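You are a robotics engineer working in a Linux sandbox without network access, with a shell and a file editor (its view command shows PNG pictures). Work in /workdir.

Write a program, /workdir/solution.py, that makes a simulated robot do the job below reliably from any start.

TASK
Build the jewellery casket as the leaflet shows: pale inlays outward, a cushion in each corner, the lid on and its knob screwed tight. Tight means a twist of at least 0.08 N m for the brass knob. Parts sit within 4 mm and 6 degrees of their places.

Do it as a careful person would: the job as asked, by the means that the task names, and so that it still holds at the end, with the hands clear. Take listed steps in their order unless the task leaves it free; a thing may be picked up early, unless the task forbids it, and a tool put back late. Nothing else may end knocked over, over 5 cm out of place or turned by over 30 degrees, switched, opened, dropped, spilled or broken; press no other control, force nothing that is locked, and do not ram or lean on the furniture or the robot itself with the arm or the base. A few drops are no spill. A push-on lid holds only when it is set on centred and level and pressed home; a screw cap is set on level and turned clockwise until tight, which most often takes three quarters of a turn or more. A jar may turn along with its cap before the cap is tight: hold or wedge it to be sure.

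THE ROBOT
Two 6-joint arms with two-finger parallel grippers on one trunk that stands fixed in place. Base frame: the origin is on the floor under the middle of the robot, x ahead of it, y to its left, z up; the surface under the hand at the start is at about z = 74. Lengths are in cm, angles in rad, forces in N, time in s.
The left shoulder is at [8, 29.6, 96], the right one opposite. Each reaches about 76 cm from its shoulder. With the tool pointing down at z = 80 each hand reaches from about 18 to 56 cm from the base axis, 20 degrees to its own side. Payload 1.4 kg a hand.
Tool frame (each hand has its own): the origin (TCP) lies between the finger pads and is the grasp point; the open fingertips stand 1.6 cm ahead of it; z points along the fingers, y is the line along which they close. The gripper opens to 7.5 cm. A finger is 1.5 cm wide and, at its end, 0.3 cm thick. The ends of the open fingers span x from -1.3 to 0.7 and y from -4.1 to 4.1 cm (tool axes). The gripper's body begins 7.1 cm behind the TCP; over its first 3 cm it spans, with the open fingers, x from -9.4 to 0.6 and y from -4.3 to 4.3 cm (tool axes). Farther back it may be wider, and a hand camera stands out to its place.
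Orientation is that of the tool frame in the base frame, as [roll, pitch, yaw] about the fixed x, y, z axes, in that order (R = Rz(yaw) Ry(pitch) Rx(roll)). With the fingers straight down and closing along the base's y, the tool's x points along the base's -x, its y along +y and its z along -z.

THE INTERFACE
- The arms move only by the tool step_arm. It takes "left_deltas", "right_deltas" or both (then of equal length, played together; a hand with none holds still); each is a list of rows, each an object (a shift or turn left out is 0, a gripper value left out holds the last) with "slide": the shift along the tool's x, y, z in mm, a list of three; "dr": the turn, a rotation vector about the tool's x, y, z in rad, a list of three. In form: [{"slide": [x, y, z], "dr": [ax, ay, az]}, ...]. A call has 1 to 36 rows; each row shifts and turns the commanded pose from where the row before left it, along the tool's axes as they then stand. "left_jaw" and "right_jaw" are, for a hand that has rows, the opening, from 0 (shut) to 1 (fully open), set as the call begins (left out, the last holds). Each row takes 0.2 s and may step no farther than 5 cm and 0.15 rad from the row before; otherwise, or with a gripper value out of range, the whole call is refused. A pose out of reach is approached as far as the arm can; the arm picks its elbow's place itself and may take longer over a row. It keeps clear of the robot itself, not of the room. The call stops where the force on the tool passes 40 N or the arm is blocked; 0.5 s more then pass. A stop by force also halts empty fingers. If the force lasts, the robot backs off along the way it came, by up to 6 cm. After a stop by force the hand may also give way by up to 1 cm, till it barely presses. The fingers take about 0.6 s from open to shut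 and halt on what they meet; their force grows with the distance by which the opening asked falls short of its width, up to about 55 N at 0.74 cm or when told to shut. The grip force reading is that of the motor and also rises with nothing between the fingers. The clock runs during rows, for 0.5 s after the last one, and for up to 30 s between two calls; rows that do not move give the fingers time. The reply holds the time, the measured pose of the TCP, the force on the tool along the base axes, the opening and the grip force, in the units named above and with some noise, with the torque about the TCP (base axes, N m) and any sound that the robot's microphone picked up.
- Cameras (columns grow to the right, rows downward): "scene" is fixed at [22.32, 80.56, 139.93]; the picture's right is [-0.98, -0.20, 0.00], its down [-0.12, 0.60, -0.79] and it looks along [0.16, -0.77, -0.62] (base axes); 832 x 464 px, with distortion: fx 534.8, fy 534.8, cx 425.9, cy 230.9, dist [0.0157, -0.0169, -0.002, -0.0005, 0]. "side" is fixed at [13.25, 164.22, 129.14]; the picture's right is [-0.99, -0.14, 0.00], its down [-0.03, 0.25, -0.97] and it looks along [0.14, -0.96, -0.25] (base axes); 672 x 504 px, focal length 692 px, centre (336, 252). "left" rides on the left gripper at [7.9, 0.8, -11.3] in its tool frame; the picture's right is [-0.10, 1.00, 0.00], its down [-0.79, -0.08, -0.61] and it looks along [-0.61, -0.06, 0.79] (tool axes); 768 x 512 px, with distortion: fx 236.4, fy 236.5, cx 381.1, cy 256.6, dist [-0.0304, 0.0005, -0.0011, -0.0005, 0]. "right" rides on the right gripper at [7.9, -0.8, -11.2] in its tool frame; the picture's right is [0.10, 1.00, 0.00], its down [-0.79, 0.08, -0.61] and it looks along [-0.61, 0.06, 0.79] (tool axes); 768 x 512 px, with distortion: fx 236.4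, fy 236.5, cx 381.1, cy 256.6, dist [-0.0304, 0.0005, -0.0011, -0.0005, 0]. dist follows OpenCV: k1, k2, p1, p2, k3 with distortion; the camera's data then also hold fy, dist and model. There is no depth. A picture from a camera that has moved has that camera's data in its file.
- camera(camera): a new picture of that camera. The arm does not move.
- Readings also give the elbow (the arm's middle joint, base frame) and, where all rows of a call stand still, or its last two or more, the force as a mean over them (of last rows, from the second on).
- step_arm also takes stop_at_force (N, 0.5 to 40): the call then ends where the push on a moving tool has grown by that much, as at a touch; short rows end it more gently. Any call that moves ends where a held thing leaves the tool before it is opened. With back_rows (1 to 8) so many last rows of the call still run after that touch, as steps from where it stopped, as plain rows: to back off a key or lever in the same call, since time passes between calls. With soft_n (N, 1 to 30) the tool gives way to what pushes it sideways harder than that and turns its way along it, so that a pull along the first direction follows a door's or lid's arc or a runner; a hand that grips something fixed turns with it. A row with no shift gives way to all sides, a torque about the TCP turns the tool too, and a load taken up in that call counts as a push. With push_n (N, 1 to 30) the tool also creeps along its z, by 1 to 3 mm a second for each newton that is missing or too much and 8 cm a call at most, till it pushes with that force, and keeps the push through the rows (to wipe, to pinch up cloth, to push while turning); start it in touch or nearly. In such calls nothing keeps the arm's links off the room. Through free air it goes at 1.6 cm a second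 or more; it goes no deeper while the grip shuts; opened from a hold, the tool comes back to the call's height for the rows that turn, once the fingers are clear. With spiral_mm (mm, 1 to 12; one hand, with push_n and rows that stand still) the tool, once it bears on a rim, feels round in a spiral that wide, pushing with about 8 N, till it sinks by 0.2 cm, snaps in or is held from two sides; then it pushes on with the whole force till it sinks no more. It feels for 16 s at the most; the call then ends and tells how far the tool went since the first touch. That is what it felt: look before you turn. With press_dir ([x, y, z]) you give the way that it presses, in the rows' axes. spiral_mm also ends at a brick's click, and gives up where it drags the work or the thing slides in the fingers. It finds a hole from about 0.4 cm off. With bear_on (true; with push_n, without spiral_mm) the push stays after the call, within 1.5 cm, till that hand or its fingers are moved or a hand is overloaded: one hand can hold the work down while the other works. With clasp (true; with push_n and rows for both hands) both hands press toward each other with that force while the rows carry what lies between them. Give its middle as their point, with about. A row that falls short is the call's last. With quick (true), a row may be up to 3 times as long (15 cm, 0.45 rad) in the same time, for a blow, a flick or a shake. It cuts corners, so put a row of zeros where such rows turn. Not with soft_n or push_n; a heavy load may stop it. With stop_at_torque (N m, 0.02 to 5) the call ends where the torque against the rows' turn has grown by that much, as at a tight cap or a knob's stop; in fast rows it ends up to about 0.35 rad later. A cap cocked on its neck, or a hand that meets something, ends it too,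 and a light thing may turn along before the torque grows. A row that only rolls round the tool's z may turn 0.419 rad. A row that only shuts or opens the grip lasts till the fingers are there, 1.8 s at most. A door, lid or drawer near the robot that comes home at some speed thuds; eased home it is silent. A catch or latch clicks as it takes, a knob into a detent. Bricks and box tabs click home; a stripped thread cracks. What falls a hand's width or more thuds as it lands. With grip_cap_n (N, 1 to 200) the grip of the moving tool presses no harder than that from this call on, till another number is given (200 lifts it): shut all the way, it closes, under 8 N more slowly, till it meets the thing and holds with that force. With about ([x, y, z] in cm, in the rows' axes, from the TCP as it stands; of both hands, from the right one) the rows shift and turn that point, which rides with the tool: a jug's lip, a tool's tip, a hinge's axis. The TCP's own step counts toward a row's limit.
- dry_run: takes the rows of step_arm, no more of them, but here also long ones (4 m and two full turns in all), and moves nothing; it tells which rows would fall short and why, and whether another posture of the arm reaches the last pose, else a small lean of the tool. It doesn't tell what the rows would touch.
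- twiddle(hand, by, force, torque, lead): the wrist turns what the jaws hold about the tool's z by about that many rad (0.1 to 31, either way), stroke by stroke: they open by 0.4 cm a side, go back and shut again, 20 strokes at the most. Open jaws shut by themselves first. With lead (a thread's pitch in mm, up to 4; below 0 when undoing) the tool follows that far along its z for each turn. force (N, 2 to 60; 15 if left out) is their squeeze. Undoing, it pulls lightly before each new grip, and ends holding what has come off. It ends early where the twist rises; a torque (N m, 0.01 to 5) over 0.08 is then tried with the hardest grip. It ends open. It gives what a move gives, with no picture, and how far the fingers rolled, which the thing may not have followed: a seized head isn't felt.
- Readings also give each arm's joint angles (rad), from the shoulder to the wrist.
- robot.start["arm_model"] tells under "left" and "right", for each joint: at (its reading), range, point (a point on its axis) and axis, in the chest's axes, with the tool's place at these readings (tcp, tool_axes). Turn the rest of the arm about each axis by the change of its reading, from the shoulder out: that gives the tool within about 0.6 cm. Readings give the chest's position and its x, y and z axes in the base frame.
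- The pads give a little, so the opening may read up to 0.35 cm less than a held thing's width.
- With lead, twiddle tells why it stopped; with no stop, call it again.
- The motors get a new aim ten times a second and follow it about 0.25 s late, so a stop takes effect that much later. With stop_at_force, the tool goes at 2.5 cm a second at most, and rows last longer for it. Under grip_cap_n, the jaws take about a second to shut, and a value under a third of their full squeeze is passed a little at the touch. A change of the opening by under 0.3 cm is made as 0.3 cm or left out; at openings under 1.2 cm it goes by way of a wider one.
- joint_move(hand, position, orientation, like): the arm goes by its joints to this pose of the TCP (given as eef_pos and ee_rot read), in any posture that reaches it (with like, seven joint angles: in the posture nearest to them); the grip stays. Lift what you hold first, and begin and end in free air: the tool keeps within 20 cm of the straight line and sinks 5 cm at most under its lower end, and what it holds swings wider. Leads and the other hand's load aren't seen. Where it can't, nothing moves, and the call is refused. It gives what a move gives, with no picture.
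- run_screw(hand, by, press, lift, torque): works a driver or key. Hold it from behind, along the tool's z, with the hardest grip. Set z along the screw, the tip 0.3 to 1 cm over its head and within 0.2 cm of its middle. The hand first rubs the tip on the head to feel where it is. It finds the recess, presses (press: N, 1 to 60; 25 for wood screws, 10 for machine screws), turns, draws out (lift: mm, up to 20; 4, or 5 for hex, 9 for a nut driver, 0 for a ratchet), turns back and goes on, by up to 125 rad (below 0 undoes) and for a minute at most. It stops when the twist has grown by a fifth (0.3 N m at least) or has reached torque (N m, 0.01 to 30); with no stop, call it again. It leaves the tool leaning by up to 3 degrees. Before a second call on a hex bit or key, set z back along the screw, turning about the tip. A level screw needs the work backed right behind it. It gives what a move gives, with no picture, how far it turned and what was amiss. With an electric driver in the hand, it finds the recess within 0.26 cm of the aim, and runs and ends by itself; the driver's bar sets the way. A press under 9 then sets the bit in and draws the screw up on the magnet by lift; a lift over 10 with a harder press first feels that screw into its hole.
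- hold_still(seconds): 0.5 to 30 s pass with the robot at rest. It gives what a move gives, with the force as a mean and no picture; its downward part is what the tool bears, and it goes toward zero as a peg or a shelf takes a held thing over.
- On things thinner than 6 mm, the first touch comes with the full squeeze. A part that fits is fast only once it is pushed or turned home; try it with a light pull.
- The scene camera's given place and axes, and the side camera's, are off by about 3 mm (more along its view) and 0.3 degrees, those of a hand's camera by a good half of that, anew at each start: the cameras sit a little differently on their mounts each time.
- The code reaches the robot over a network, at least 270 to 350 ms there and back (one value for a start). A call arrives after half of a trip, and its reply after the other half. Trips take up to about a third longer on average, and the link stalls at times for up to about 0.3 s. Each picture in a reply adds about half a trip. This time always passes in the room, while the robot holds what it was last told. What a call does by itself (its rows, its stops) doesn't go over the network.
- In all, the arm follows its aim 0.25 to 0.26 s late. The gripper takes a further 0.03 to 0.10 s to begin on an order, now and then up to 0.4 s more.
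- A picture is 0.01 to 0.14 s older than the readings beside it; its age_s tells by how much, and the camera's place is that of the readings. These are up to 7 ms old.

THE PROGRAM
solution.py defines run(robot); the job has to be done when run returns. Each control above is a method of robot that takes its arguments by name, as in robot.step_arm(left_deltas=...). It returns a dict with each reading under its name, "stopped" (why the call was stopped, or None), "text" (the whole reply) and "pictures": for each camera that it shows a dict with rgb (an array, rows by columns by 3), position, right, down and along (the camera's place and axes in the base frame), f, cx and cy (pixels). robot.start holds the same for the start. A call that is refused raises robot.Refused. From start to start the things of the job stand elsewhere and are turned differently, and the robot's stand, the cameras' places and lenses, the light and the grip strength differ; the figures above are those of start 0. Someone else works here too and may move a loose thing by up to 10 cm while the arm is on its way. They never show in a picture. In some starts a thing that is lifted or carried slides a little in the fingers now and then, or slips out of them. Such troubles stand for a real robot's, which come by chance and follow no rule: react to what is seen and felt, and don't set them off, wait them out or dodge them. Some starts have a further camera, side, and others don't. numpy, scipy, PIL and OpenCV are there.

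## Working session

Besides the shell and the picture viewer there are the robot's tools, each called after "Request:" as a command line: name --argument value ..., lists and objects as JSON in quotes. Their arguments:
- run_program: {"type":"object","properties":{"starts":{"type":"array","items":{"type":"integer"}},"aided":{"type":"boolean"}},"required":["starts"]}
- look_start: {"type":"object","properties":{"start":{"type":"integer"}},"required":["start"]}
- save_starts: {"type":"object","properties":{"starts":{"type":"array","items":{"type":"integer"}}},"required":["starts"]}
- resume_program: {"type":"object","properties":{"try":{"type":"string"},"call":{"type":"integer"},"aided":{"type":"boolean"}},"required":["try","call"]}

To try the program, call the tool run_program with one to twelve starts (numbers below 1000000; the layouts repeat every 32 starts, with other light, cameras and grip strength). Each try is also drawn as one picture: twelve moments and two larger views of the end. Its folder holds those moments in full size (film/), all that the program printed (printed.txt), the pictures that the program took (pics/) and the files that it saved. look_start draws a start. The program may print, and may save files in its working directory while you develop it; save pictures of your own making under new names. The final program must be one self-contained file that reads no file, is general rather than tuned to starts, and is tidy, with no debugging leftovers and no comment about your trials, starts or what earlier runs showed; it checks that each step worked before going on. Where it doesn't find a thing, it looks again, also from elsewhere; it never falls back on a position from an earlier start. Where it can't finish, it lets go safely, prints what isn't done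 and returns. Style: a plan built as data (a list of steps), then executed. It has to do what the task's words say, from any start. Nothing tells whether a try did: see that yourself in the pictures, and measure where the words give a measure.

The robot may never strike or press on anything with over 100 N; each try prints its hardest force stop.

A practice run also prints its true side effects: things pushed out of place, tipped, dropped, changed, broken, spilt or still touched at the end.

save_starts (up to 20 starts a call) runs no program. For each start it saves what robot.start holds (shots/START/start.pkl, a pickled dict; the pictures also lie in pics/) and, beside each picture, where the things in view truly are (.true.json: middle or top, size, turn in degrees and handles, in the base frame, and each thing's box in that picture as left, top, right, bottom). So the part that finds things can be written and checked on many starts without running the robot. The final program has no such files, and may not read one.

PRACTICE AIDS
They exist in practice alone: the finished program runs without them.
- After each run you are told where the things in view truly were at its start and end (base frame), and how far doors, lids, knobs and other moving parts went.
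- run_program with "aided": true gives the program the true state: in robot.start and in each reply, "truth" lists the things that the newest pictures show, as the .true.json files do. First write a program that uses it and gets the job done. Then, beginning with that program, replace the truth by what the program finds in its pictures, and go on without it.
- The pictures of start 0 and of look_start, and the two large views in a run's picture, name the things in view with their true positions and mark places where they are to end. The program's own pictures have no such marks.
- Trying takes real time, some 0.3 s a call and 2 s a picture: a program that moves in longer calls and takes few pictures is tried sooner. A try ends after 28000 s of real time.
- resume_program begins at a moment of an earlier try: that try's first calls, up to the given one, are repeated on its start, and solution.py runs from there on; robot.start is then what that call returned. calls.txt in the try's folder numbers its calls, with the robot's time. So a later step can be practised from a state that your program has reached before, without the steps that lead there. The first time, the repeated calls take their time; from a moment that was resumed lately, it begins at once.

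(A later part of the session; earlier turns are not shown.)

```bash
cd /workdir && cat src/work.py
```

```text
from plan import *

# ---------------------------------------------------------------- taking and placing parts

# The play of a part in its seat, and the height from which one that is well inside drops home by itself.
CLEARANCE, SEATED = 0.055, 0.8
# How far a held part may have shifted and turned in the fingers between two looks.
IN_HAND = [0.06, 0.04, 0.05, 0.006, 0.01, 0.008]
# The grip under which the fingers slip round a tight knob, and the twist that shows it to be tight (N, N m).
TWIST_GRIP, TIGHT = 16, 0.11


class Search:
    """Where a seat may truly be against where it is seen: across, along and turned, in its own frame."""

    def __init__(self, half):
        self.half = half
        spread = np.array([0.04, 0.04, min(0.025 / half[1], 0.015)])
        self.guesses = np.random.default_rng(0).standard_t(3, (1500, 3)) * spread
        self.weight = np.ones(len(self.guesses))

    def chance(self, tried, blur):
        """For each attempt and each guess, how likely the part is to go in."""
        off = np.abs(tried[:, None] - self.guesses)
        excess = off[..., :2] + off[..., 2:] * self.half[::-1] - CLEARANCE
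        return (0.5 - 0.5 * np.tanh(excess / blur)).prod(-1)

    def best(self):
        options = self.guesses[:300] * (1, 1, 0.7)
        return options[(self.chance(options, 0.04) @ self.weight).argmax()]

    def blocked(self, tried):
        self.weight *= 1 - 0.85 * self.chance(tried[None], 0.025)[0]


def fit_in_place(body, views, bodies, sigma, prior=None):
    """Fits a part that should be at rest close to a known pose; gives how well the views bear it out."""
    align(body, views, bodies, [body], sigma, (6, 3, 2), prior)
    return merit(body, views, bodies)


def hides_felt(view, body, bodies):
    """Whether the felt that lies behind a body is indeed hidden."""
    lo, hi = body.shape.bounds
    P, eye = apply(body.T, lo + (hi - lo) * grid(*[np.arange(0.15, 0.9, 0.1)] * 3)), view.T[:3, 3]
    P, others = P[view.shows(P)], [b for b in bodies if b is not body]
    length, material, _, _ = cast(others, eye, P - eye)
    P = P[(material == FELT) & (length > 1)]
    return len(P) < 20 or view.sample(view.project(P)[None], felt_and_velvet(view))[0, :, 0].mean() < 0.55


def steer_by(hand, view, body):
    """Where nothing of the bench is in sight, a part that has kept its place tells where the hand truly is."""
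    seen = Body(body.name, body.shape, body.T)
    worth = best_fit(seen, [view], [seen], [body.T], scatter(1.5), [1, 1, 1, 0.01, 0.01, 0.01])
    note('steered', worth, twist(body.T, seen.T) * MM)  # dev
    if worth > 0.2:
        view.T = body.T @ inv(seen.T) @ view.T
        hand.calibration.learn(hand.q, hand.slack, view.T @ inv(hand.mount))


def inspect(hand, body):
    """Looks at a part from close by, and puts its pose right."""
    world, view, before, grooves = hand.world, hand.look(), body.T, body.grooves
    if fallen(body) and not view.sure:
        steer_by(hand, view, body)
    if body.name in STREWN:
        refine(world.S, body, [view], world.bodies, span=0.45 if view.sure else 1.35)
        if body.merit < 0.2:
            other, rest = Body(body.name, body.shape, before), [b for b in world.bodies if b is not body]
            refine(world.S, other, [view], rest + [other], resting_poses(world.S, other, rest, True), 1.35)
            if other.merit > max(0.21, body.merit + 0.12):
                body.T, body.merit, body.grooves = other.T, other.merit, other.grooves
        # A thing that a search has found again where it was doubted is there, however poorly it shows from here.
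        there = (body.merit > 0.03 or agreement(body, [view], world.bodies)[1] < 15
                 or any(apart(before, T)[0] < 0.8 for T in world.doubted))
    else:
        sigma = [0.1, 0.1, 0.01, 0.002, 0.002 if body.shape is LID else 0.03, 0.02]
        body.merit = fit_in_place(body, [view], world.bodies, sigma)
        there = hides_felt(view, body, world.bodies)
    note('inspect', body.name, there, body.merit, body.grooves, agreement(body, [view], world.bodies)[1], twist(before, body.T) * MM, body=body)  # dev
    if not there:
        world.bodies.remove(body)
        world.doubted.append(before)
        raise Trouble(f'the {body.name} is not where it was seen')
    distance, angle = apart(before, body.T)
    if body.merit < (0.15 if distance > 0.6 else 0.03):
        body.T, body.grooves = before, grooves
    elif distance > 1.5 or angle > 0.3:
        raise Replan(f'the {body.name} lies otherwise than it seemed')


def fit_held(hand, sigma):
    """Looks how the held part lies in the hand; sigma is along and about the tool's axes at the pads."""
    check_grip(hand)
    body, bodies, views = hand.held, hand.world.bodies, [hand.look(), hand.overview()]
    tool, pad = views[0].tool, inv(hand.grip) @ PAD
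    R = pad[:3, :3]
    root = np.block([[R, np.cross(pad[:3, 3], R.T).T], [np.zeros((3, 3)), R]]) * sigma
    worth = fit_in_place(body, views, bodies, root)
    if body.name == 'cushion':
        onto_button(body, views[0], bodies)
    note('held', worth, twist(hand.grip @ pad, inv(tool) @ body.T @ pad) * MM, body=body)  # dev
    hand.grip = inv(tool) @ body.T
    return views


def pick(hand, body, pinch):
    """Takes a part and lifts it clear."""
    kind = kind_of(body)

    def goal():
        pose = skewed(body.T, pinch, body.skew)
        lean, _ = stance(hand, kind, pose, pinch, (0, 1.5), pinch[:3, 3])
        return leant(hand, pose, (pinch @ PAD)[:3, 3], lean) @ pinch

    hand.rebase()
    hand.set_jaw(kind.opening + 2 * abs(body.skew))
    hand.travel(hand.raised(goal()))
    inspect(hand, body)
    hand.go(hand.raised(goal(), apply(body.T, body.shape.P)[:, 2].max() + 0.5), step=1.2)
    inspect(hand, body)
    T = goal()
    hand.go(shifted(T, 0.2 * (body.name == 'lid') * Z), step=0.8)
    hand.nudge(T, within=0.1, landing=False)
    if body.name == 'lid' or hand.tool[2, 3] < T[2, 3] - 0.25:
        hand.swing(T[2, 3] - hand.tool[2, 3] - 0.35 * (body.name == 'lid'), np.eye(4))
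        hand.relax()
    hand.look()
    pad, lean = inv(hand.tool) @ body.T @ pinch @ PAD, apart(body.T @ pinch, T)[1]
    if kind.thin and lean > 3 * DEG:
        # A hard grip would wedge a leaning board in its slot: it is drawn out lightly first.
        hand.set_jaw(0, 3)
        outward = unit((T[:3, 2] - body.T[:3, :3] @ pinch[:3, 2]) * (1, 1, 0))
        hand.go(shifted(hand.tool, 1.8 * Z + 0.25 * outward), step=0.06, free=False)
        note('drawn', lean / DEG, hand.gap, hand.squeeze)  # dev
    hand.set_jaw(0, kind.force)
    if not kind.fits(hand.gap):
        hand.set_jaw(kind.opening)
        raise Trouble(f'the fingers did not close on the {body.name}')
    squared = frame(pad[:3, 3] * (1, 0, 1), ry(np.arctan2(pad[0, 2], pad[2, 2])))
    hand.hold(body, squared @ inv(pinch @ PAD))
    hand.go(shifted(hand.tool, 1.5 * Z), step=0.5, free=False)
    hand.rise()
    fit_held(hand, [0.1, 0.05, 0.08 + lean / 2, 0.01, 0.01, 0.015])


def aim(hand, seat, level, views):
    """The seat as the parts that take the held one at that level truly stand."""
    world, gates = hand.world, KINDS[hand.held.name].gates
    _, name, points = ([gates[0]] + [gate for gate in gates if gate[0] > level - 0.4])[-1]
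    if not name:
        return seat
    points, shifts = apply(seat, np.c_[points, np.full(len(points), gates[0][0])]), []
    for point in points:
        host = min(world.fitted(name), key=lambda b: np.linalg.norm(b.middle() - point))
        if views[0].sure:
            fit_in_place(host, views, world.bodies, [0.03, 0.03, 0.005, 0.003, 0.003, 0.1 / host.shape.bounds[1, 1] / 4], host.T)
        shifts.append(apply(host.T @ inv(host.seat), point) - point)
    arms, shifts = (points - points.mean(0)) * (1, 1, 0), np.array(shifts) * (1, 1, 0)
    turn = np.cross(arms, shifts)[:, 2].sum() / ((arms ** 2).sum() + 1e-6)
    note('aim', name, shifts[:, :2].ravel() * 10, turn / DEG)  # dev
    return twisted(seat, np.r_[shifts.mean(0), 0, 0, turn])


def height(hand, seat):
    """How far the highest end of the held part's lower edge is above the seat."""
    ends = hand.held.shape.bounds[1, 1] * np.array([-Y, Y])
    return apply(hand.tool @ hand.grip, ends)[:, 2].max() - seat[2, 3]


def check_grip(hand):
    """Makes sure that the fingers still have what they took."""
    body = hand.held
    if hand.gap < kind_of(body).width and not kind_of(body).fits(hand.gap):
        hand.held, hand.load = None, np.zeros(3)
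        hand.world.bodies.remove(body)
        raise Trouble(f'the {body.name} has slipped from the fingers')


def sink(hand, seat, rider):
    """Lowers the held part into its seat for as long as it follows; gives the height at which it stays."""
    for _ in range(8):
        level = max(height(hand, seat) - 1.4, -0.45)
        hand.go(shifted(seat, level * Z) @ inv(rider), step=0.3, free=False)
        note('sink', level, height(hand, seat), hand.force)  # dev
        if level < -0.4 or height(hand, seat) > level + 0.6:
            break
    hand.look(learn=False)
    return hand.held.T[2, 3] - seat[2, 3]


def shake_down(hand, seat, rider, level):
    """Sinks the held part; where it sticks well inside, it is lifted a little and let down at places round about."""
    left = sink(hand, seat, rider)
    for k in range(1, 15):
        if SEATED < left < level - 1.1:
            aside = shifted(seat, 0.09 * np.sqrt(k) * rz(2.4 * k) @ X)
            hand.go(shifted(aside, (left + 0.5) * Z) @ inv(rider), step=0.3, free=False)
            left = sink(hand, aside, rider)
            note('shaken', k, left * 10, twist(np.eye(4), inv(seat) @ hand.held.T) * MM)  # dev
    return left


def hover(hand, seat, level, slant):
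    """Brings the held part just over a level above its seat; gives the seat as it is seen from there."""
    for _ in range(2):
        J = hand.chain.jacobian(hand.q, hand.grip[:3, 3])
        hand.go(shifted(seat, level * Z + 0.6 * J[:3, 1] / J[2, 1]) @ inv(hand.grip @ slant), step=0.4)
        target = aim(hand, seat, level, fit_held(hand, IN_HAND))
        if apart(hand.held.T @ slant, shifted(target, level * Z))[0] < 1.5:
            break
    return target


def insert(hand, seat):
    """Feels the held part into its seat: sets it down where the seat most likely is, till it goes in."""
    body, kind = hand.held, KINDS[hand.held.name]
    level, half = kind.gates[0][0], body.shape.bounds[1, :2] if body.name != 'post' else np.full(2, 0.43)
    lean, _ = stance(hand, kind, seat, inv(hand.grip), (0, level + 0.8), np.zeros(3))
    slant = inv(leant(hand, seat, np.zeros(3), lean)) @ seat
    hand.travel(shifted(seat, (level + 1.6) * Z) @ inv(hand.grip @ slant))
    fit_held(hand, IN_HAND)
    search, drift, target, misfits = Search(half), np.zeros(3), None, 0
    note('insert', body.name, 'lean', lean / DEG, 'q', hand.q)  # dev
    for attempt in range(20):
        if target is None or attempt % 6 == 0:
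            target = hover(hand, seat, level, slant)
        entry, rider, wish = shifted(target, level * Z), hand.grip @ slant, search.best()
        x, y, yaw = wish - drift
        hand.nudge(entry @ frame((x, y, 0), rz(yaw)), rider, 0.03 + 0.002 * half[1], half[1])
        hand.swing(-height(hand, entry) - 0.7, rider)
        check_grip(hand)
        read = twist(np.eye(4), inv(entry) @ hand.tool @ rider)  # dev
        landed = twist(np.eye(4), inv(entry) @ hand.look(learn=False).tool @ rider)
        note('landed', 'wish', wish * (10, 10, 57), 'seen', landed * MM, 'read', read[:3] * 10, body=body)  # dev
        before, top = height(hand, entry), landed[2] + kind.thin * half[1] * abs(landed[3])
        if top > -0.33:
            hand.swing(-1.2 if kind.thin else -1.5, rider)
        given = before - height(hand, entry)
        entered = given > 0.35 or top - given < -0.33
        left = level + landed[2]
        if entered:
            left = sink(hand, target, rider) if lean else shake_down(hand, target, rider, level)
        note('pushed', given * 10)  # dev
        if entered: note('sunk', attempt, left * 10, twist(np.eye(4), inv(target) @ body.T) * MM, body=body)  # dev
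        if left < min(SEATED, level - 0.35) or lean and left < level - 0.45:
            return left
        if entered:
            hand.go(shifted(hand.tool, max(level + 0.8 - left, 0.6) * Z), step=0.3, free=False)
            target, misfits = None, misfits + 1
            if misfits > 1:
                break
        elif 0.25 < landed[2] < 1.5:
            # It has touched down early, so it has slid down in the fingers.
            hand.grip, target = inv(hand.tool) @ shifted(hand.tool @ hand.grip, -landed[2] * Z), None
        search.blocked(landed[[0, 1, 5]])
        drift += (landed[[0, 1, 5]] - wish).clip(-0.15, 0.15) / min(attempt + 2, 4)
    raise Trouble(f'the {body.name} does not go in')


def lower(hand, T):
    """Brings the held part down onto bare felt."""
    hand.travel(shifted(T, 1.5 * Z) @ inv(hand.grip))
    fit_held(hand, IN_HAND)
    hand.go(shifted(T, 0.5 * Z) @ inv(hand.grip), step=0.4)
    hand.nudge(T, hand.grip, 0.1)
    hand.swing(-height(hand, T) - 0.2, hand.grip)


def outward(world, seat):
    """The way from a seat toward its corner of the casket."""
    return world.S[:3, :3] @ unit(np.sign(apply(inv(world.S), seat[:3, 3]) * (1, 1, 0)))


def lower_cushion(hand, seat):
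    """Brings the held cushion down between the walls of its corner, as deep as the fingers can follow."""
    out = outward(hand.world, seat)
    hand.travel(shifted(seat, (PANEL_TALL + 1.2) * Z - 0.28 * out) @ inv(hand.grip))
    fit_held(hand, IN_HAND)
    hand.go(shifted(seat, (DIVIDER_TALL + 0.7) * Z - 0.2 * out) @ inv(hand.grip), step=0.4, free=False)
    fit_held(hand, IN_HAND)
    hand.nudge(shifted(seat, DIVIDER_TALL * Z + 0.12 * out), hand.grip, 0.05)
    hand.swing(RIM_Z - 0.35 - apply(hand.tool, hand_corners(hand.gap))[:, 2].min(), hand.grip)
    note('dropping', twist(seat, hand.tool @ hand.grip) * MM, out)  # dev


def press(hand, body, point, depth=0.9):
    """Pushes shut fingers down on a point of a part, aiming so much deeper; gives how high over it they stay."""
    def awkwardness(T):
        effort = strain(hand, T) + strain(hand, hand.raised(T, clear)) + 12 * (1 + T[2, 2]) + apart(hand.tool, T)[1]
        return effort + 20 * max(0, 0.4 - hand.world.room(T, 0, 0, others)[0]) if effort < np.inf else effort

    others, clear = hand.world.cloud(point, [body], 20), max(hand.lowest(hand.tool), hand.world.ceiling())
    T = min(pinches([point + 0.8 * Z], range(-180, 180, 20), range(0, 41, 10), (0.1, 0, 1.6)), key=awkwardness)
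    hand.travel(hand.raised(T, clear), clear, jaw=0, grip_cap_n=8)
    hand.look()
    hand.go(shifted(T, -(0.8 + depth) * Z), step=0.4, free=False)
    high = hand.lowest(hand.look(learn=False).tool) - point[2]
    note('pressed', body.name, depth, high * 10, twist(T, hand.tool)[:2] * 10, hand.force, 'pitch', np.arccos(-T[2, 2]) / DEG)  # dev
    hand.rise()
    return high


def press_home(hand, body, seat):
    """Presses a post or a board down, and feels whether it stands as high as it should."""
    high = press(hand, body, apply(seat, body.shape.bounds[1, 2] * Z))
    if high > 0.3:
        body.T = shifted(seat, high * Z)
        raise Trouble(f'the {body.name} has not gone all the way down')
    if high < -0.55 and body.name == 'post' and body.merit < 0.05:
        hand.world.bodies.remove(body)
        raise Trouble('the post has not stayed where it was put')


def bed_down(hand, cushion, seat):
    """Feels whether a cushion lies flat in its corner; if it is caught on a divider, it is pushed down on that side."""
    top, inward = apply(seat, CUSHION_TALL * Z), -outward(hand.world, seat)
    for depth in 1, 2, 2.8, None:
        if press(hand, cushion, top + 0.6 * inward) < 0.3:
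            return
        for turn in (0.8, -0.8) if depth else ():
            press(hand, cushion, top + 1.2 * rz(turn) @ inward, depth)
    print('A cushion does not lie flat in its corner.')


def start_thread(hand, seat):
    """Lets the held knob down over its stud and gives it a first turn."""
    level = KINDS['knob'].gates[0][0]
    hand.travel(shifted(seat, (level + 1.6) * Z) @ inv(hand.grip))
    fit_held(hand, IN_HAND)
    for x, y in (0, 0), (0.2, 0), (-0.2, 0), (0, 0.2), (0, -0.2), (0, 0):
        target = hover(hand, seat, level, np.eye(4))
        hand.nudge(shifted(target, (x, y, level)), hand.grip, 0.05)
        hand.swing(-height(hand, target) - 0.5, hand.grip)
        hand.look(learn=False)
        note('landed', twist(target, hand.held.T) * MM, body=hand.held)  # dev
        if hand.held.T[2, 3] < target[2, 3] + level - 0.07:
            turns = [target @ frame(0.2 * Z, rz(-angle * DEG)) @ inv(hand.grip) for angle in range(5, 46, 5)]
            return hand.follow([T for T in turns if strain(hand, T) < np.inf] or turns[:1], free=False)
    raise Trouble('the knob does not go onto its stud')


def knob_height(hand, knob):
    """Looks how high the knob stands on its stud."""
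    world, view = hand.world, hand.look()
    lid, = world.fitted('lid')
    lid.T = frame((*lid.T[:2, 3], lid.seat[2, 3]), rz(heading(lid.T)))
    fit_in_place(lid, [view], world.bodies, [0.2, 0.2, 0.01, 0.002, 0.002, 0.04])
    knob.T = lid.T @ frame((LID_TOP + 0.25) * Z)
    knob.merit = fit_in_place(knob, [view], world.bodies, [0.03, 0.03, 0.4, 0.01, 0.01, 0.01])
    note('knob', (knob.T[2, 3] - lid.T[2, 3] - LID_TOP) * 10, knob.merit, 'lid', merit(lid, [view], world.bodies), twist(lid.seat, lid.T) * MM, body=knob)  # dev
    return knob.T[2, 3] - lid.T[2, 3] - LID_TOP


def best_stroke(hands, knob):
    """The hand that turns the knob most easily, its pinch, and the angles at which a stroke begins and ends."""
    world, options = hands[0].world, []
    axis, cloud = frame(knob.T[:3, 3]), world.cloud(knob.T[:3, 3], [knob])
    for hand, pinch in product(hands, pinches([2.05 * Z], [0], range(0, 46, 5), (0, 0, 1.1))):
        ring = [axis @ frame(R=rz(angle * DEG)) @ pinch for angle in range(-180, 181, 15)]
        costs = [strain(hand, shifted(T, Z)) for T in ring]
        costs = [cost if cost < 20 and min(world.room(T, 2.4, 3.6, cloud)) > 0.3 else np.inf for cost, T in zip(costs, ring)]
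        options += [(max(costs[k:k + n + 1]) + 12 * (1 + pinch[2, 2]) + 24 / n, hand, pinch, 15 * (k + n) - 180, 15 * k - 180)
                    for n in range(2, 9) for k in range(25 - n)]
    cost, *stroke = min(options, key=lambda option: option[0])
    if np.isinf(cost):
        raise Trouble('no hand can turn the knob')
    return stroke


def screw(hand, knob, pinch, first, last):
    """Turns the knob clockwise, stroke by stroke, till it is down and has twice stood up to the twist."""
    lid, = hand.world.fitted('lid')

    def poses(start, end, step=4):
        axis = frame((*(lid.T[:2, 3] + lid.seat[:2, 3]) / 2, lid.seat[2, 3] + LID_TOP))
        return [axis @ frame(R=rz(angle * DEG)) @ pinch for angle in np.linspace(start, end, 2 + abs(end - start) // step)[1:]]

    note('screw', hand.side, np.arccos(-pinch[2, 2]) / DEG, first, last)  # dev
    hand.travel(shifted(poses(first, first)[0], 2.2 * Z), jaw=3.6)
    knob_height(hand, knob)
    hand.go(poses(first, first)[0], step=0.6)
    start, twists, held, down = first, [], 0, 0
    for k in range(13 * 360 // (first - last)):
        if k % 5 == 4:
            hand.rebase()
        gap = knob_height(hand, knob)
        down += (first - last) * (gap < 0.05 and knob.merit > 0.1)
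        if gap < 0.16 and held > 1 or down > 900:
            return
        hand.set_jaw(0, TWIST_GRIP)
        if not KINDS['knob'].fits(hand.gap):
            raise Trouble('the fingers did not close on the knob')
        hand.follow(poses(start, last), free=False)
        twists.append(hand.reply[hand.side + '_torque'][2])
        held = held + 1 if len(twists) > 2 and twists[-1] > np.median(twists[:-1]) + TIGHT else 0
        note('stroke', len(twists), twists[-1], held, hand.gap, hand.squeeze, (hand.command - hand.q)[5] * 1e3, hand.force)  # dev
        hand.relax()
        hand.set_jaw(3.6)
        start = last + 30 if held else first
        hand.follow(poses(last, start, 7))
    raise Trouble('the knob does not get tight')


def check_lid(hand, lid):
    """Looks whether the lid still sits well; if not, it finds how it lies and counts it as loose."""
    world, views, seat = hand.world, [hand.look(), hand.overview()], lid.seat
    starts = [shifted(seat, z * Z) @ frame(R=rz(yaw * DEG)) for z, turns in ((0, range(-6, 7, 3)), (0.5, range(-30, 10, 3)))
              for yaw in turns]
    worth = fit_in_place(lid, views, world.bodies, [0.3, 0.3, 0.1, 0.01, 0.01, 0.05])
    if worth < 0.15:
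        best_fit(lid, views, world.bodies, starts, scatter(2, 0.2), [0.2, 0.2, 0.2, 0.03, 0.03, 0.03])
    off = twist(seat, lid.T)
    note('lid', worth, merit(lid, views, world.bodies), off * MM, body=lid)  # dev
    if np.hypot(*off[:2]) > 0.22 or abs(off[5]) > 3.5 * DEG or off[2] > 0.2:
        lid.seat = None


def settle(hand, body, target):
    """Looks where a part that was let go at a target has come to rest."""
    world, views = hand.world, [hand.look(), hand.overview()]
    body.T = target
    body.stops.append(target)
    body.merit, seen = fit_in_place(body, views, world.bodies, on_the_ground(target, 0.15, 0.05)), body.T
    note('left', body.name, body.merit, twist(target, seen) * MM, body=body)  # dev
    if body.name == 'post' and body.merit > 0:
        turn_by_grooves(body, views, world.bodies, body.T[:3, :3] @ body.grooves)
        note('grooves', body.grooves, apart(body.T, seen)[1] / DEG)  # dev
        if apart(body.T, seen)[1] > 1:
            raise Replan('the post has its grooves elsewhere than it seemed')


def check_seated(hand, body, seat):
    """Makes sure, by look or by touch, that a part which was let go is in its seat."""
    if body.shape is LID:
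        body.T = body.seat = seat
        return check_lid(hand, body)
    if body.name == 'knob':
        if knob_height(hand, body) > 0.75 or body.merit < 0.05:
            raise Trouble('the knob has not stayed on its stud')
    elif body.name == 'cushion':
        body.T = seat
        with suppress(Unreachable):
            bed_down(hand, body, seat)
    else:
        settle(hand, body, seat)
        with suppress(Unreachable):
            press_home(hand, body, seat)
    body.seat = seat


def place(move):
    """Puts the held part at its target, lets go, and checks that it stays there."""
    hand, body, target = move.hand, move.body, move.target
    kind, left = kind_of(body), 0
    if not move.final:
        lower(hand, target)
    elif body.name == 'cushion':
        lower_cushion(hand, target)
    elif body.name == 'knob':
        start_thread(hand, target)
    else:
        left = insert(hand, target)
    if left > SEATED:
        # The board leans in the mouth of its grooves: pushed upright between loose fingers, it slides down.
        across, sine = target[:3, 0], abs(body.T[:3, 2] @ target[:3, 0])
        way = across * ((target[:3, 3] - apply(hand.tool, PAD[:3, 3])) @ across)
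        hand.let_go(kind.width + 0.45 + 1.7 * sine)
        hand.go(shifted(hand.tool, way + 0.3 * unit(way)), step=0.15)
        hand.set_jaw(kind.opening)
    else:
        hand.let_go(kind.opening - 0.7 * move.final)
    hand.rise(hand.world.ceiling() + 0.5)
    (check_seated if move.final else settle)(hand, body, target)


def haul(hand, T, shift):
    """Takes the mat by its holed strip at T, eases its weight and slides it, pulling as hard as that takes."""
    world = hand.world
    hand.rebase()
    hand.travel(hand.raised(T), jaw=4.4)
    for goal in hand.raised(T, STRIP_Z + 0.6), T:
        hand.look()
        hand.go(goal, step=0.8)
    hand.set_jaw(0)
    start, hand.load = hand.tool, 3 * Z
    try:
        for _ in range(45):
            done = (hand.tool - start)[:3, 3] * (1, 1, 0)
            step = (shift - done) * min(1, 1.5 / np.linalg.norm(shift - done))
            if (shift - done) @ unit(shift) < 0.4 or not 2.3 < hand.gap < 3.5 or np.linalg.norm(hand.load) > 30:
                break
            hand.follow(between(shifted(start, done), shifted(start, done + step), 0.3), free=False)
            hand.load = hand.load + 1.3 * (done + step - (hand.tool - start)[:3, 3]) * (1, 1, 0)
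            note('hauled', twist(start, hand.tool) * MM, hand.load, hand.force, hand.gap)  # dev
    finally:
        world.move_bench(shifted(world.S, (hand.tool - start)[:3, 3] * (1, 1, 0)))
        hand.load = np.zeros(3)
        hand.relax()
        hand.set_jaw(4.4)
        hand.rise()


def track_bench(hand, pivot):
    """Looks with the fixed camera how the mat has turned about the point that it was slid by."""
    world, view = hand.world, hand.overview(aligned=False)
    guess, sigma = world.S, [0.5, 0.5, 0.001, 0.0001, 0.0001, 0.03]
    starts = [frame(pivot, rz(angle * DEG)) @ frame(-pivot) @ guess for angle in np.arange(-15, 15.1, 1.5)]
    best_fit(world.bench, [view], [world.table, world.bench], starts, scatter(1.2, 0.3), sigma)
    for _ in range(2):
        world.move_bench(frame(world.bench.T[:3, 3] * (1, 1, 0), rz(heading(world.bench.T))))
        share, count = align(world.bench, [view], world.bodies, [world.bench], sigma, (3, 2))
    world.move_bench(frame(world.bench.T[:3, 3] * (1, 1, 0), rz(heading(world.bench.T))))
    note('tracked', share, count, twist(guess, world.S) * MM, 'S', world.S[:2, 3], heading(world.S) / DEG)  # dev
    if share < 0.4:
        raise Trouble('the mat is not seen where it should be')


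def put_down(hand):
    """Stands the held part on bare felt, wherever the hand does so most easily, or else where it was taken from."""
    body, world = hand.held, hand.world
    check_grip(hand)

    def awkwardness(T):
        tool = T @ inv(hand.grip)
        room, above = world.room(tool, hand.gap, kind_of(body).opening, world.cloud(T[:3, 3], [body]))
        return strain(hand, tool) + strain(hand, shifted(tool, 2 * Z)) + 30 * (room < 0.15 or above < 0.1)

    spots = free_spots(world, body, [frame(R=rz(yaw * DEG)) for yaw in range(0, 360, 30)], 5)
    place(Move(hand, body, inv(hand.grip), min([hand.taken_from] + spots, key=lambda T: 25 if T is hand.taken_from else awkwardness(T)), False))
```

```bash
cd /workdir && cat src/job.py src/devtools.py src/kit.py
```

```text
from work import *

# ---------------------------------------------------------------- the job

# What is done, to which part, and to how many of it: the leaflet's steps in their order, with the mat slid
# within easy reach once the posts stand, and slid back at the end.
PLAN = [('secure', 'post', 4), ('clear', 'mat', 1), ('draw', 'mat', 1), ('fit', 'post', 4),
        ('fit', 'long panel', 2), ('fit', 'short panel', 2), ('fit', 'long divider', 1), ('fit', 'cross divider', 2),
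        ('fit', 'cushion', 4), ('fit', 'lid', 1), ('fit', 'knob', 1), ('tighten', 'knob', 1),
        ('fit', 'lid with knob', 1), ('push_back', 'mat', 1)]
# The actions that only make the others easier: the job goes on if one of them fails.
AIDS = ('secure', 'clear', 'draw')
# Where each hand looks over its side of the bench from: x, y from the base, z, yaw and pitch.
LOOKOUTS = np.array([(-14, 22, 98, 0, 0), (-9, 24, 93, -75, 0), (-14, 4, 94, 15, 10), (-6, 2, 92, -60, 5)])
# How they are varied from one survey to the next.
ELSEWHERE = np.array([(0, 0, 0, 0, 0), (5, 8, -1, 20, 10), (-4, -3, 2, -20, -5)])
# How much trouble one step may take before it is given up.
PATIENCE = 8


class Job:
    def __init__(self, robot):
        self.robot, self.world, self.hands, self.busy = robot, None, [], []
        self.surveys, self.troubled = 0, None

    def begin(self):
        """Finds the bench and everything on it."""
        for _ in range(3):
            S = find_bench(View(self.robot.camera(camera='scene')['pictures']['scene']))
            if S is not None:
                break
        else:
            raise Trouble('the mat is not found')
        self.world = World(S)
        self.hands = [Hand(self.robot, side, self.world) for side in ('left', 'right')]
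        self.busy = list(self.hands)
        views = self.survey()
        self.world.bodies.append(find_leaflet(S, views, self.world.bodies))
        self.search(views)

    def use(self, hand):
        """Gets every other hand out of the way."""
        for other in self.busy:
            if other is not hand:
                other.travel(frame((27, other.sense * 47, 100), downward(other.sense * 0.3)), 88)
        self.busy = [hand] if hand else []

    def survey(self):
        """Pictures of the whole bench, from the fixed camera and from both hands."""
        world = self.world
        self.use(None)
        views = [self.hands[0].overview()]
        for hand in self.hands[::-1]:
            self.use(hand)
            for x, y, z, yaw, pitch in LOOKOUTS + ELSEWHERE[self.surveys % len(ELSEWHERE)]:
                place = (np.clip(world.S[0, 3] + x, 30, 44), world.S[1, 3] + hand.sense * y, z)
                with suppress(Unreachable):
                    hand.travel(hand.raised(frame(place, downward(hand.sense * yaw * DEG, pitch * DEG))), 88)
                    views.append(hand.look())
        self.surveys += 1
        return [view for view in views if view.sure]

    def search(self, views):
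        """Looks in the views for the strewn parts whose places are not known."""
        world = self.world
        for name, count in STREWN.items():
            missing = count - sum(b.name == name for b in world.bodies)
            if missing:
                world.bodies += find_loose(world.S, views, world.bodies, name, KINDS[name].shape, missing)

    def find_all(self, *names):
        """Searches the bench anew if the place of any strewn part of these names is not known."""
        if any(sum(b.name == name for b in self.world.bodies) < STREWN.get(name, 0) for name in names):
            self.search(self.survey())

    def miss(self, name):
        """Forgets what was known of the loose parts of that name, and searches the bench anew."""
        for body in self.world.loose(name):
            body.barred = []
            if name in STREWN:
                self.world.bodies.remove(body)
        self.search(self.survey())
        raise Missing(f'no {name} is found that a hand can bring to its place')

    def make(self, move):
        """Carries a move out, with a second go at placing a part that is still in the hand."""
        note('move', move.hand.side, move.body.middle(), move.target[:3, 3], move.final, move.body.skew / DEG, 'tool', Rotation.from_matrix((move.target @ move.pinch)[:3, :3] @ DOWN).as_euler('xyz') / DEG)  # dev
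        self.use(move.hand)
        try:
            pick(move.hand, move.body, move.pinch)
            try:
                place(move)
            except Trouble as trouble:
                if isinstance(trouble, Unreachable) or not move.hand.held:
                    raise
                note('TROUBLE (again)', trouble)  # dev
                move.hand.rise()
                place(move)
        except Unreachable:
            move.body.barred.append((move.hand, move.pinch))
            raise

    def fit(self, name, count):
        """Brings one part of that name into its seat, or nearer to it; true once so many are seated."""
        if len(self.world.fitted(name)) >= count:
            return True
        checkpoint(self, name)  # dev
        self.find_all(name)
        self.make(choose(self.hands, self.world.loose(name)) or self.miss(name))

    def secure(self, name, count):
        """Seats one part that would topple on the sliding mat; true once no more can be seated as the mat lies."""
        checkpoint(self, name)  # dev
        self.find_all(name)
        move = choose(self.hands, self.world.loose(name))
        return not move or self.make(move)

    def clear(self, *_):
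        """Takes one part out of the way that the mat will slide; true once that way is clear."""
        world = self.world
        if working_shift(world).any():
            self.find_all(*STREWN)
        bodies = in_the_way(world, working_shift(world))
        if not bodies:
            return True
        checkpoint(self, bodies[0].name)  # dev
        self.make(next(filter(None, (shelve(self.hands, body) for body in bodies)), None) or self.miss(bodies[0].name))

    def slide(self, shift):
        """Slides the mat, and searches anew for things that lay against it or may have toppled."""
        world = self.world
        checkpoint(self, 'mat')  # dev
        hand, T = best_haul(self.hands, shift)
        self.use(hand)
        before = world.S
        unsteady = world.loose('post') + [b for b in world.loose('cushion') if not world.rides(b) and b.T[2, 2] < 0.99]
        try:
            haul(hand, T, shift)
        finally:
            self.use(None)
            track_bench(hand, (T + world.S - before)[:3, 3])
        world.bodies = [b for b in world.bodies if b not in unsteady]
        if unsteady:
            self.search(self.survey())

    def draw(self, *_):
        """Draws the mat within easy reach of both hands; true once it is there, or if its way is not clear."""
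        shift = working_shift(self.world)
        return not shift.any() or in_the_way(self.world, shift) or self.slide(shift)

    def push_back(self, *_):
        """Pushes the mat back, all but a little way that keeps it off the leaflet; true once it is there."""
        way = apply(self.world.table.T, MAT_MIDDLE) - apply(self.world.S, MAT_MIDDLE)
        return np.linalg.norm(way) < 3.3 or self.slide(way - 1.5 * X)

    def tighten(self, name, count):
        """Screws the knob tight, from when on it is one part with the lid."""
        if not self.fit(name, count):
            return False
        checkpoint(self, 'tighten')  # dev
        (lid,), (knob,) = self.world.fitted('lid'), self.world.fitted(name)
        hand, *stroke = best_stroke(self.hands, knob)
        self.use(hand)
        try:
            screw(hand, knob, *stroke)
        finally:
            hand.set_jaw(3.8)
        hand.rise()
        self.world.bodies.remove(knob)
        lid.name = 'lid with knob'
        check_lid(hand, lid)
        return True

    def recover(self):
        """Gets the hands clear and empty, if there has been a trouble."""
        for hand in self.busy if self.troubled else ():
            if not hand.held and hand.squeeze > 3:
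                hand.set_jaw(hand.gap + 1.2)
            hand.rise()
            if hand.held:
                put_down(hand)
        self.troubled = None

    def carry_out(self, action, name, count):
        """Works at a step of the plan till it is done, starting afresh after each trouble."""
        patience = PATIENCE / (1 + (action in AIDS))
        while patience > 0:
            try:
                self.recover()
                if getattr(self, action)(name, count):
                    return
                patience -= 0.3
            except Trouble as trouble:
                note('TROUBLE', trouble)  # dev
                self.troubled, patience = trouble, patience - trouble.weight
        if action not in AIDS:
            raise self.troubled or Trouble(f'the {name} takes too many moves')

    def withdraw(self):
        """Sets down whatever is still held, leaves the mat where it was, and takes the hands away from the work."""
        for action in self.recover, lambda: self.world and self.carry_out(*PLAN[-1]), lambda: self.use(None):
            with suppress(Trouble, self.robot.Refused):
                action()


def run(robot):
    robot = Spy(robot)  # dev
    job, steps = Job(robot), list(PLAN)
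    try:
        if restore(job, robot): Job.begin = lambda self: None  # dev
        job.begin()
        while steps:
            job.carry_out(*steps[0])
            steps.pop(0)
        note('DONE')  # dev
    except (Trouble, robot.Refused) as trouble:
        note('GIVEUP', trouble)  # dev
        job.troubled = trouble
        print(f'Stopped, since {trouble}. Not done:', ', '.join(f'{action} {name}' for action, name, _ in steps))
    except Exception:  # dev
        import traceback; note('CRASH', traceback.format_exc().replace('\n', ' | ')[-700:])  # dev
    finally:
        job.withdraw()
        robot.save()  # dev
"""Development only: logging. Lines that end in '# dev' are stripped by build.py."""
import numpy as np, pickle, time, zlib
np.set_printoptions(precision=2,suppress=True,linewidth=200)
MM=np.array([10,10,10,57.3,57.3,57.3])
NOTES=[]; STATE=dict(calls=0,shots=0,quiet=False)
def note(*a,**k):
    if 'view' in k:
        v=k.pop('view'); k['T']=v.T.copy(); k['mask']=zlib.compress(np.packbits(v.mask).tobytes()); k['shot']=STATE['shots']; v.call=STATE['calls']
    if 'body' in k:
        b=k.pop('body'); k['name']=b.name; k['pose']=b.T.copy(); k['of_shot']=STATE['shots']
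    NOTES.append((STATE['calls'],a,k))
    if not STATE['quiet']:
        with open('notes.txt','a') as f: print(f"[{STATE['calls']}]",*[round(float(x),3) if isinstance(x,(float,np.floating)) else x for x in a],file=f)
class Spy:
    def __init__(s,robot): s._r=robot; s.start=robot.start; s.Refused=robot.Refused; s.log=[]
    def __getattr__(s,n):
        if n.startswith('__'): raise AttributeError(n)
        f=getattr(s._r,n)
        def g(**k):
            STATE['calls']+=1; STATE['shots']+=n=='camera'; r=f(**k); s.log.append((n,k,{a:b for a,b in r.items() if a!='pictures'}))
            t=[l for l in r['text'].split('\n') if not l.startswith(('stops so far','time_s','left_','right_','chest','left joints','right joints'))]
            if n not in('camera','dry_run') and t or 'short' in r['text']: note('TEXT',t)
            return r
        return g
    def save(s): pickle.dump(dict(log=s.log,start=s.start,notes=NOTES),open('log.pkl','wb'))
class _P(pickle.Pickler):
    def persistent_id(s,o):
        if isinstance(o,Spy): return 'robot'
        if type(o).__name__=='Shape':
            import kit; return [n for n,v in vars(kit).items() if v is o][0]
        if type(o).__name__=='View': return 'view'
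def checkpoint(job,label=''):
    note('CHECKPOINT',label)
    if label==STATE.get('stop'): job.world=None; job.busy=[]; raise RuntimeError('dev stop')
    with open(f"ck{STATE['calls']:04d}.pkl",'wb') as f: _P(f).dump(job.__dict__)
def restore(job,robot):
    import kit,json
    if robot.start['time_s']<1: return False
    conf=json.load(open('/workdir/resume.json')); path=conf['file']; STATE['stop']=conf.get('stop')
    class U(pickle.Unpickler):
        def persistent_load(s,n): return robot if n=='robot' else None if n=='view' else getattr(kit,n)
    job.__dict__.update(U(open(path,'rb')).load()); STATE['calls']=int(path[-8:-4])
    for b in job.world.bodies: b.__dict__.setdefault('stops',[])
    return True
from solid import *

# ---------------------------------------------------------------- the kit
# The bench frame has its origin on the floor under the middle of the casket's base.

TABLE_Z, MAT_Z, FLOOR_Z, RIM_Z = 74.0, 75.1, 76.7, 81.7
TABLE_EDGE, MAT_X, MAT_Y = -24.7, (-20.5, 11.5), 37.0
HOLE_X, HOLE_Y, SLOT_Y = 5.6, 8.0, 2.6
POST_HALF, POST_TALL, TENON_TALL = 0.89, 6.25, 1.25
PANEL_HALF, PANEL_TALL, DIVIDER_HALF, DIVIDER_TALL = 0.35, 5.0, 0.2, 3.4
STRIP_X, STRIP_Z, STRIP_HOLES = -15.5, 76.4, (-7.5, -2.0, 3.5, 9.0)
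RACK_X, RACK_PITCH, RACK_Y, RACK_Z = 8.4, 4.3, 24.5, 76.08
LID_REST, LID_PLUG, LID_TOP, STUD_TOP = (3.7, -25.0, 76.5), 0.62, 1.28, 2.0
LID_Z, CUSHION_TALL = RIM_Z - LID_PLUG, 2.8
CORNERS = ((1, 1), (-1, 1), (-1, -1), (1, -1))


def panel_shape(half_length, grooves):
    """Lies along y with its inlay facing -x and its origin in the middle of its lower edge."""
    voids = [box((0.06, 1), (y - 0.255, y + 0.255), 9) for y in grooves]
    return Shape(cut(box(PANEL_HALF, half_length, (0, PANEL_TALL), WALNUT), *voids)
                 + [box((-PANEL_HALF, -0.3), half_length - 1.58, (1.76, 3.27), MAPLE)])


def divider_shape(half_length, slots, slot_z):
    voids = [box(1, (y - 0.255, y + 0.255), slot_z) for y in slots]
    return Shape(cut(box(DIVIDER_HALF, half_length, (0, DIVIDER_TALL), MAPLE), *voids))


# A post has its origin at the tip of its tenon and its grooves in the faces toward -x and -y.
POST = Shape(cut(box(POST_HALF, POST_HALF, (TENON_TALL, POST_TALL), WALNUT),
                 box((-2, -0.5), 0.4, 9), box(0.4, (-2, -0.5), 9))
             + [box(0.43, 0.43, (0, TENON_TALL), WALNUT)], 0.3)
LONG_PANEL = panel_shape(7.44, (-SLOT_Y, SLOT_Y))
SHORT_PANEL = panel_shape(5.04, (0,))
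LONG_DIVIDER = divider_shape(7.88, (-SLOT_Y, SLOT_Y), (1.67, 9))
CROSS_DIVIDER = divider_shape(5.48, (0,), (-9, 1.73))
RACKED = (LONG_PANEL, LONG_PANEL, SHORT_PANEL, SHORT_PANEL, LONG_DIVIDER, CROSS_DIVIDER, CROSS_DIVIDER)
LID = Shape([box(4.6, 7.0, (0, LID_PLUG), WALNUT), box(6.76, 9.19, (LID_PLUG, LID_TOP), WALNUT),
             box(4.21, 6.6, (LID_TOP - 0.05, LID_TOP), MAPLE)])
CUSHION = Shape([box(*half, (0, CUSHION_TALL), VELVET) for half in ((2.1, 1.1), (1.1, 2.1), (1.75, 1.75))],
                skins=[turned([(2.05, 0), (2.17, 0.3), (2.17, 2.55), (2.0, 2.85)], 3.3)])
KNOB = Shape([box(*half, (1.3, 2.5), BRASS) for half in ((1.15, 0.55), (0.55, 1.15), (0.9, 0.9))]
             + [box(0.55, 0.55, (0, 1.3), BRASS)],
             skins=[turned([(1.22, 1.32), (1.22, 2.24), (0.85, 2.6), (0.36, 2.85)]), turned([(0.7, 0), (0.7, 1.32)])])
# The leaflet has its origin in the middle of its lower edge and leans back toward +x.
LEAFLET = Shape([box((0, 2), 21.2, (0, 30.5), PAPER)], 0.2)
LEAFLET_LEAN = 28 * DEG
# The shelf that the robot's arms stand on, in the base frame.
PLATFORM = Shape([box((-8, 16.5), 46, (80, 85.3), STEEL)], 0.4)


def bench_shape():
    """The mat, and what is fixed on it: base, cleats, holed strip and rack."""
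    boxes = [box(MAT_X, MAT_Y, (TABLE_Z, 75.03), BEECH),
             box((MAT_X[0] + 0.74, MAT_X[1] - 0.74), MAT_Y - 0.73, (74.5, 75.15), FELT)]
    holes = [box((a * HOLE_X - 0.47, a * HOLE_X + 0.47), (b * HOLE_Y - 0.47, b * HOLE_Y + 0.47), 99)
             for a, b in CORNERS]
    boxes += cut(box(7.19, 9.59, (MAT_Z, FLOOR_Z), WALNUT), *holes)
    boxes.append(box(5.0, 6.9, (FLOOR_Z - 0.1, FLOOR_Z), VELVET))
    for a in (-1, 1):
        boxes += [box((a * 7.27, a * 8.25), 4.99, (MAT_Z, 75.87), BEECH),
                  box(3.49, (a * 9.67, a * 10.65), (MAT_Z, 75.87), BEECH)]
    holes = [box((STRIP_X - 0.48, STRIP_X + 0.48), (y - 0.48, y + 0.48), 99) for y in STRIP_HOLES]
    boxes += cut(box((STRIP_X - 1.41, STRIP_X + 1.41), (-8.91, 10.41), (MAT_Z, STRIP_Z), BEECH), *holes)
    for k, shape in enumerate(RACKED):
        middle, half = np.array([RACK_X - k * RACK_PITCH, RACK_Y]), shape.bounds[1, :2]
        outer, inner = half + (0.54, 0.6), half + 0.05
        boxes += cut(box(*zip(middle - outer, middle + outer), (MAT_Z, RACK_Z), BEECH),
                     box(*zip(middle - inner, middle + inner), 99))
    return Shape(boxes)


BENCH = bench_shape()
# The table, in the frame in which the bench is first found.
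TABLE_TOP = Shape([box((TABLE_EDGE, 150), 150, (70, TABLE_Z), TABLE)])
```

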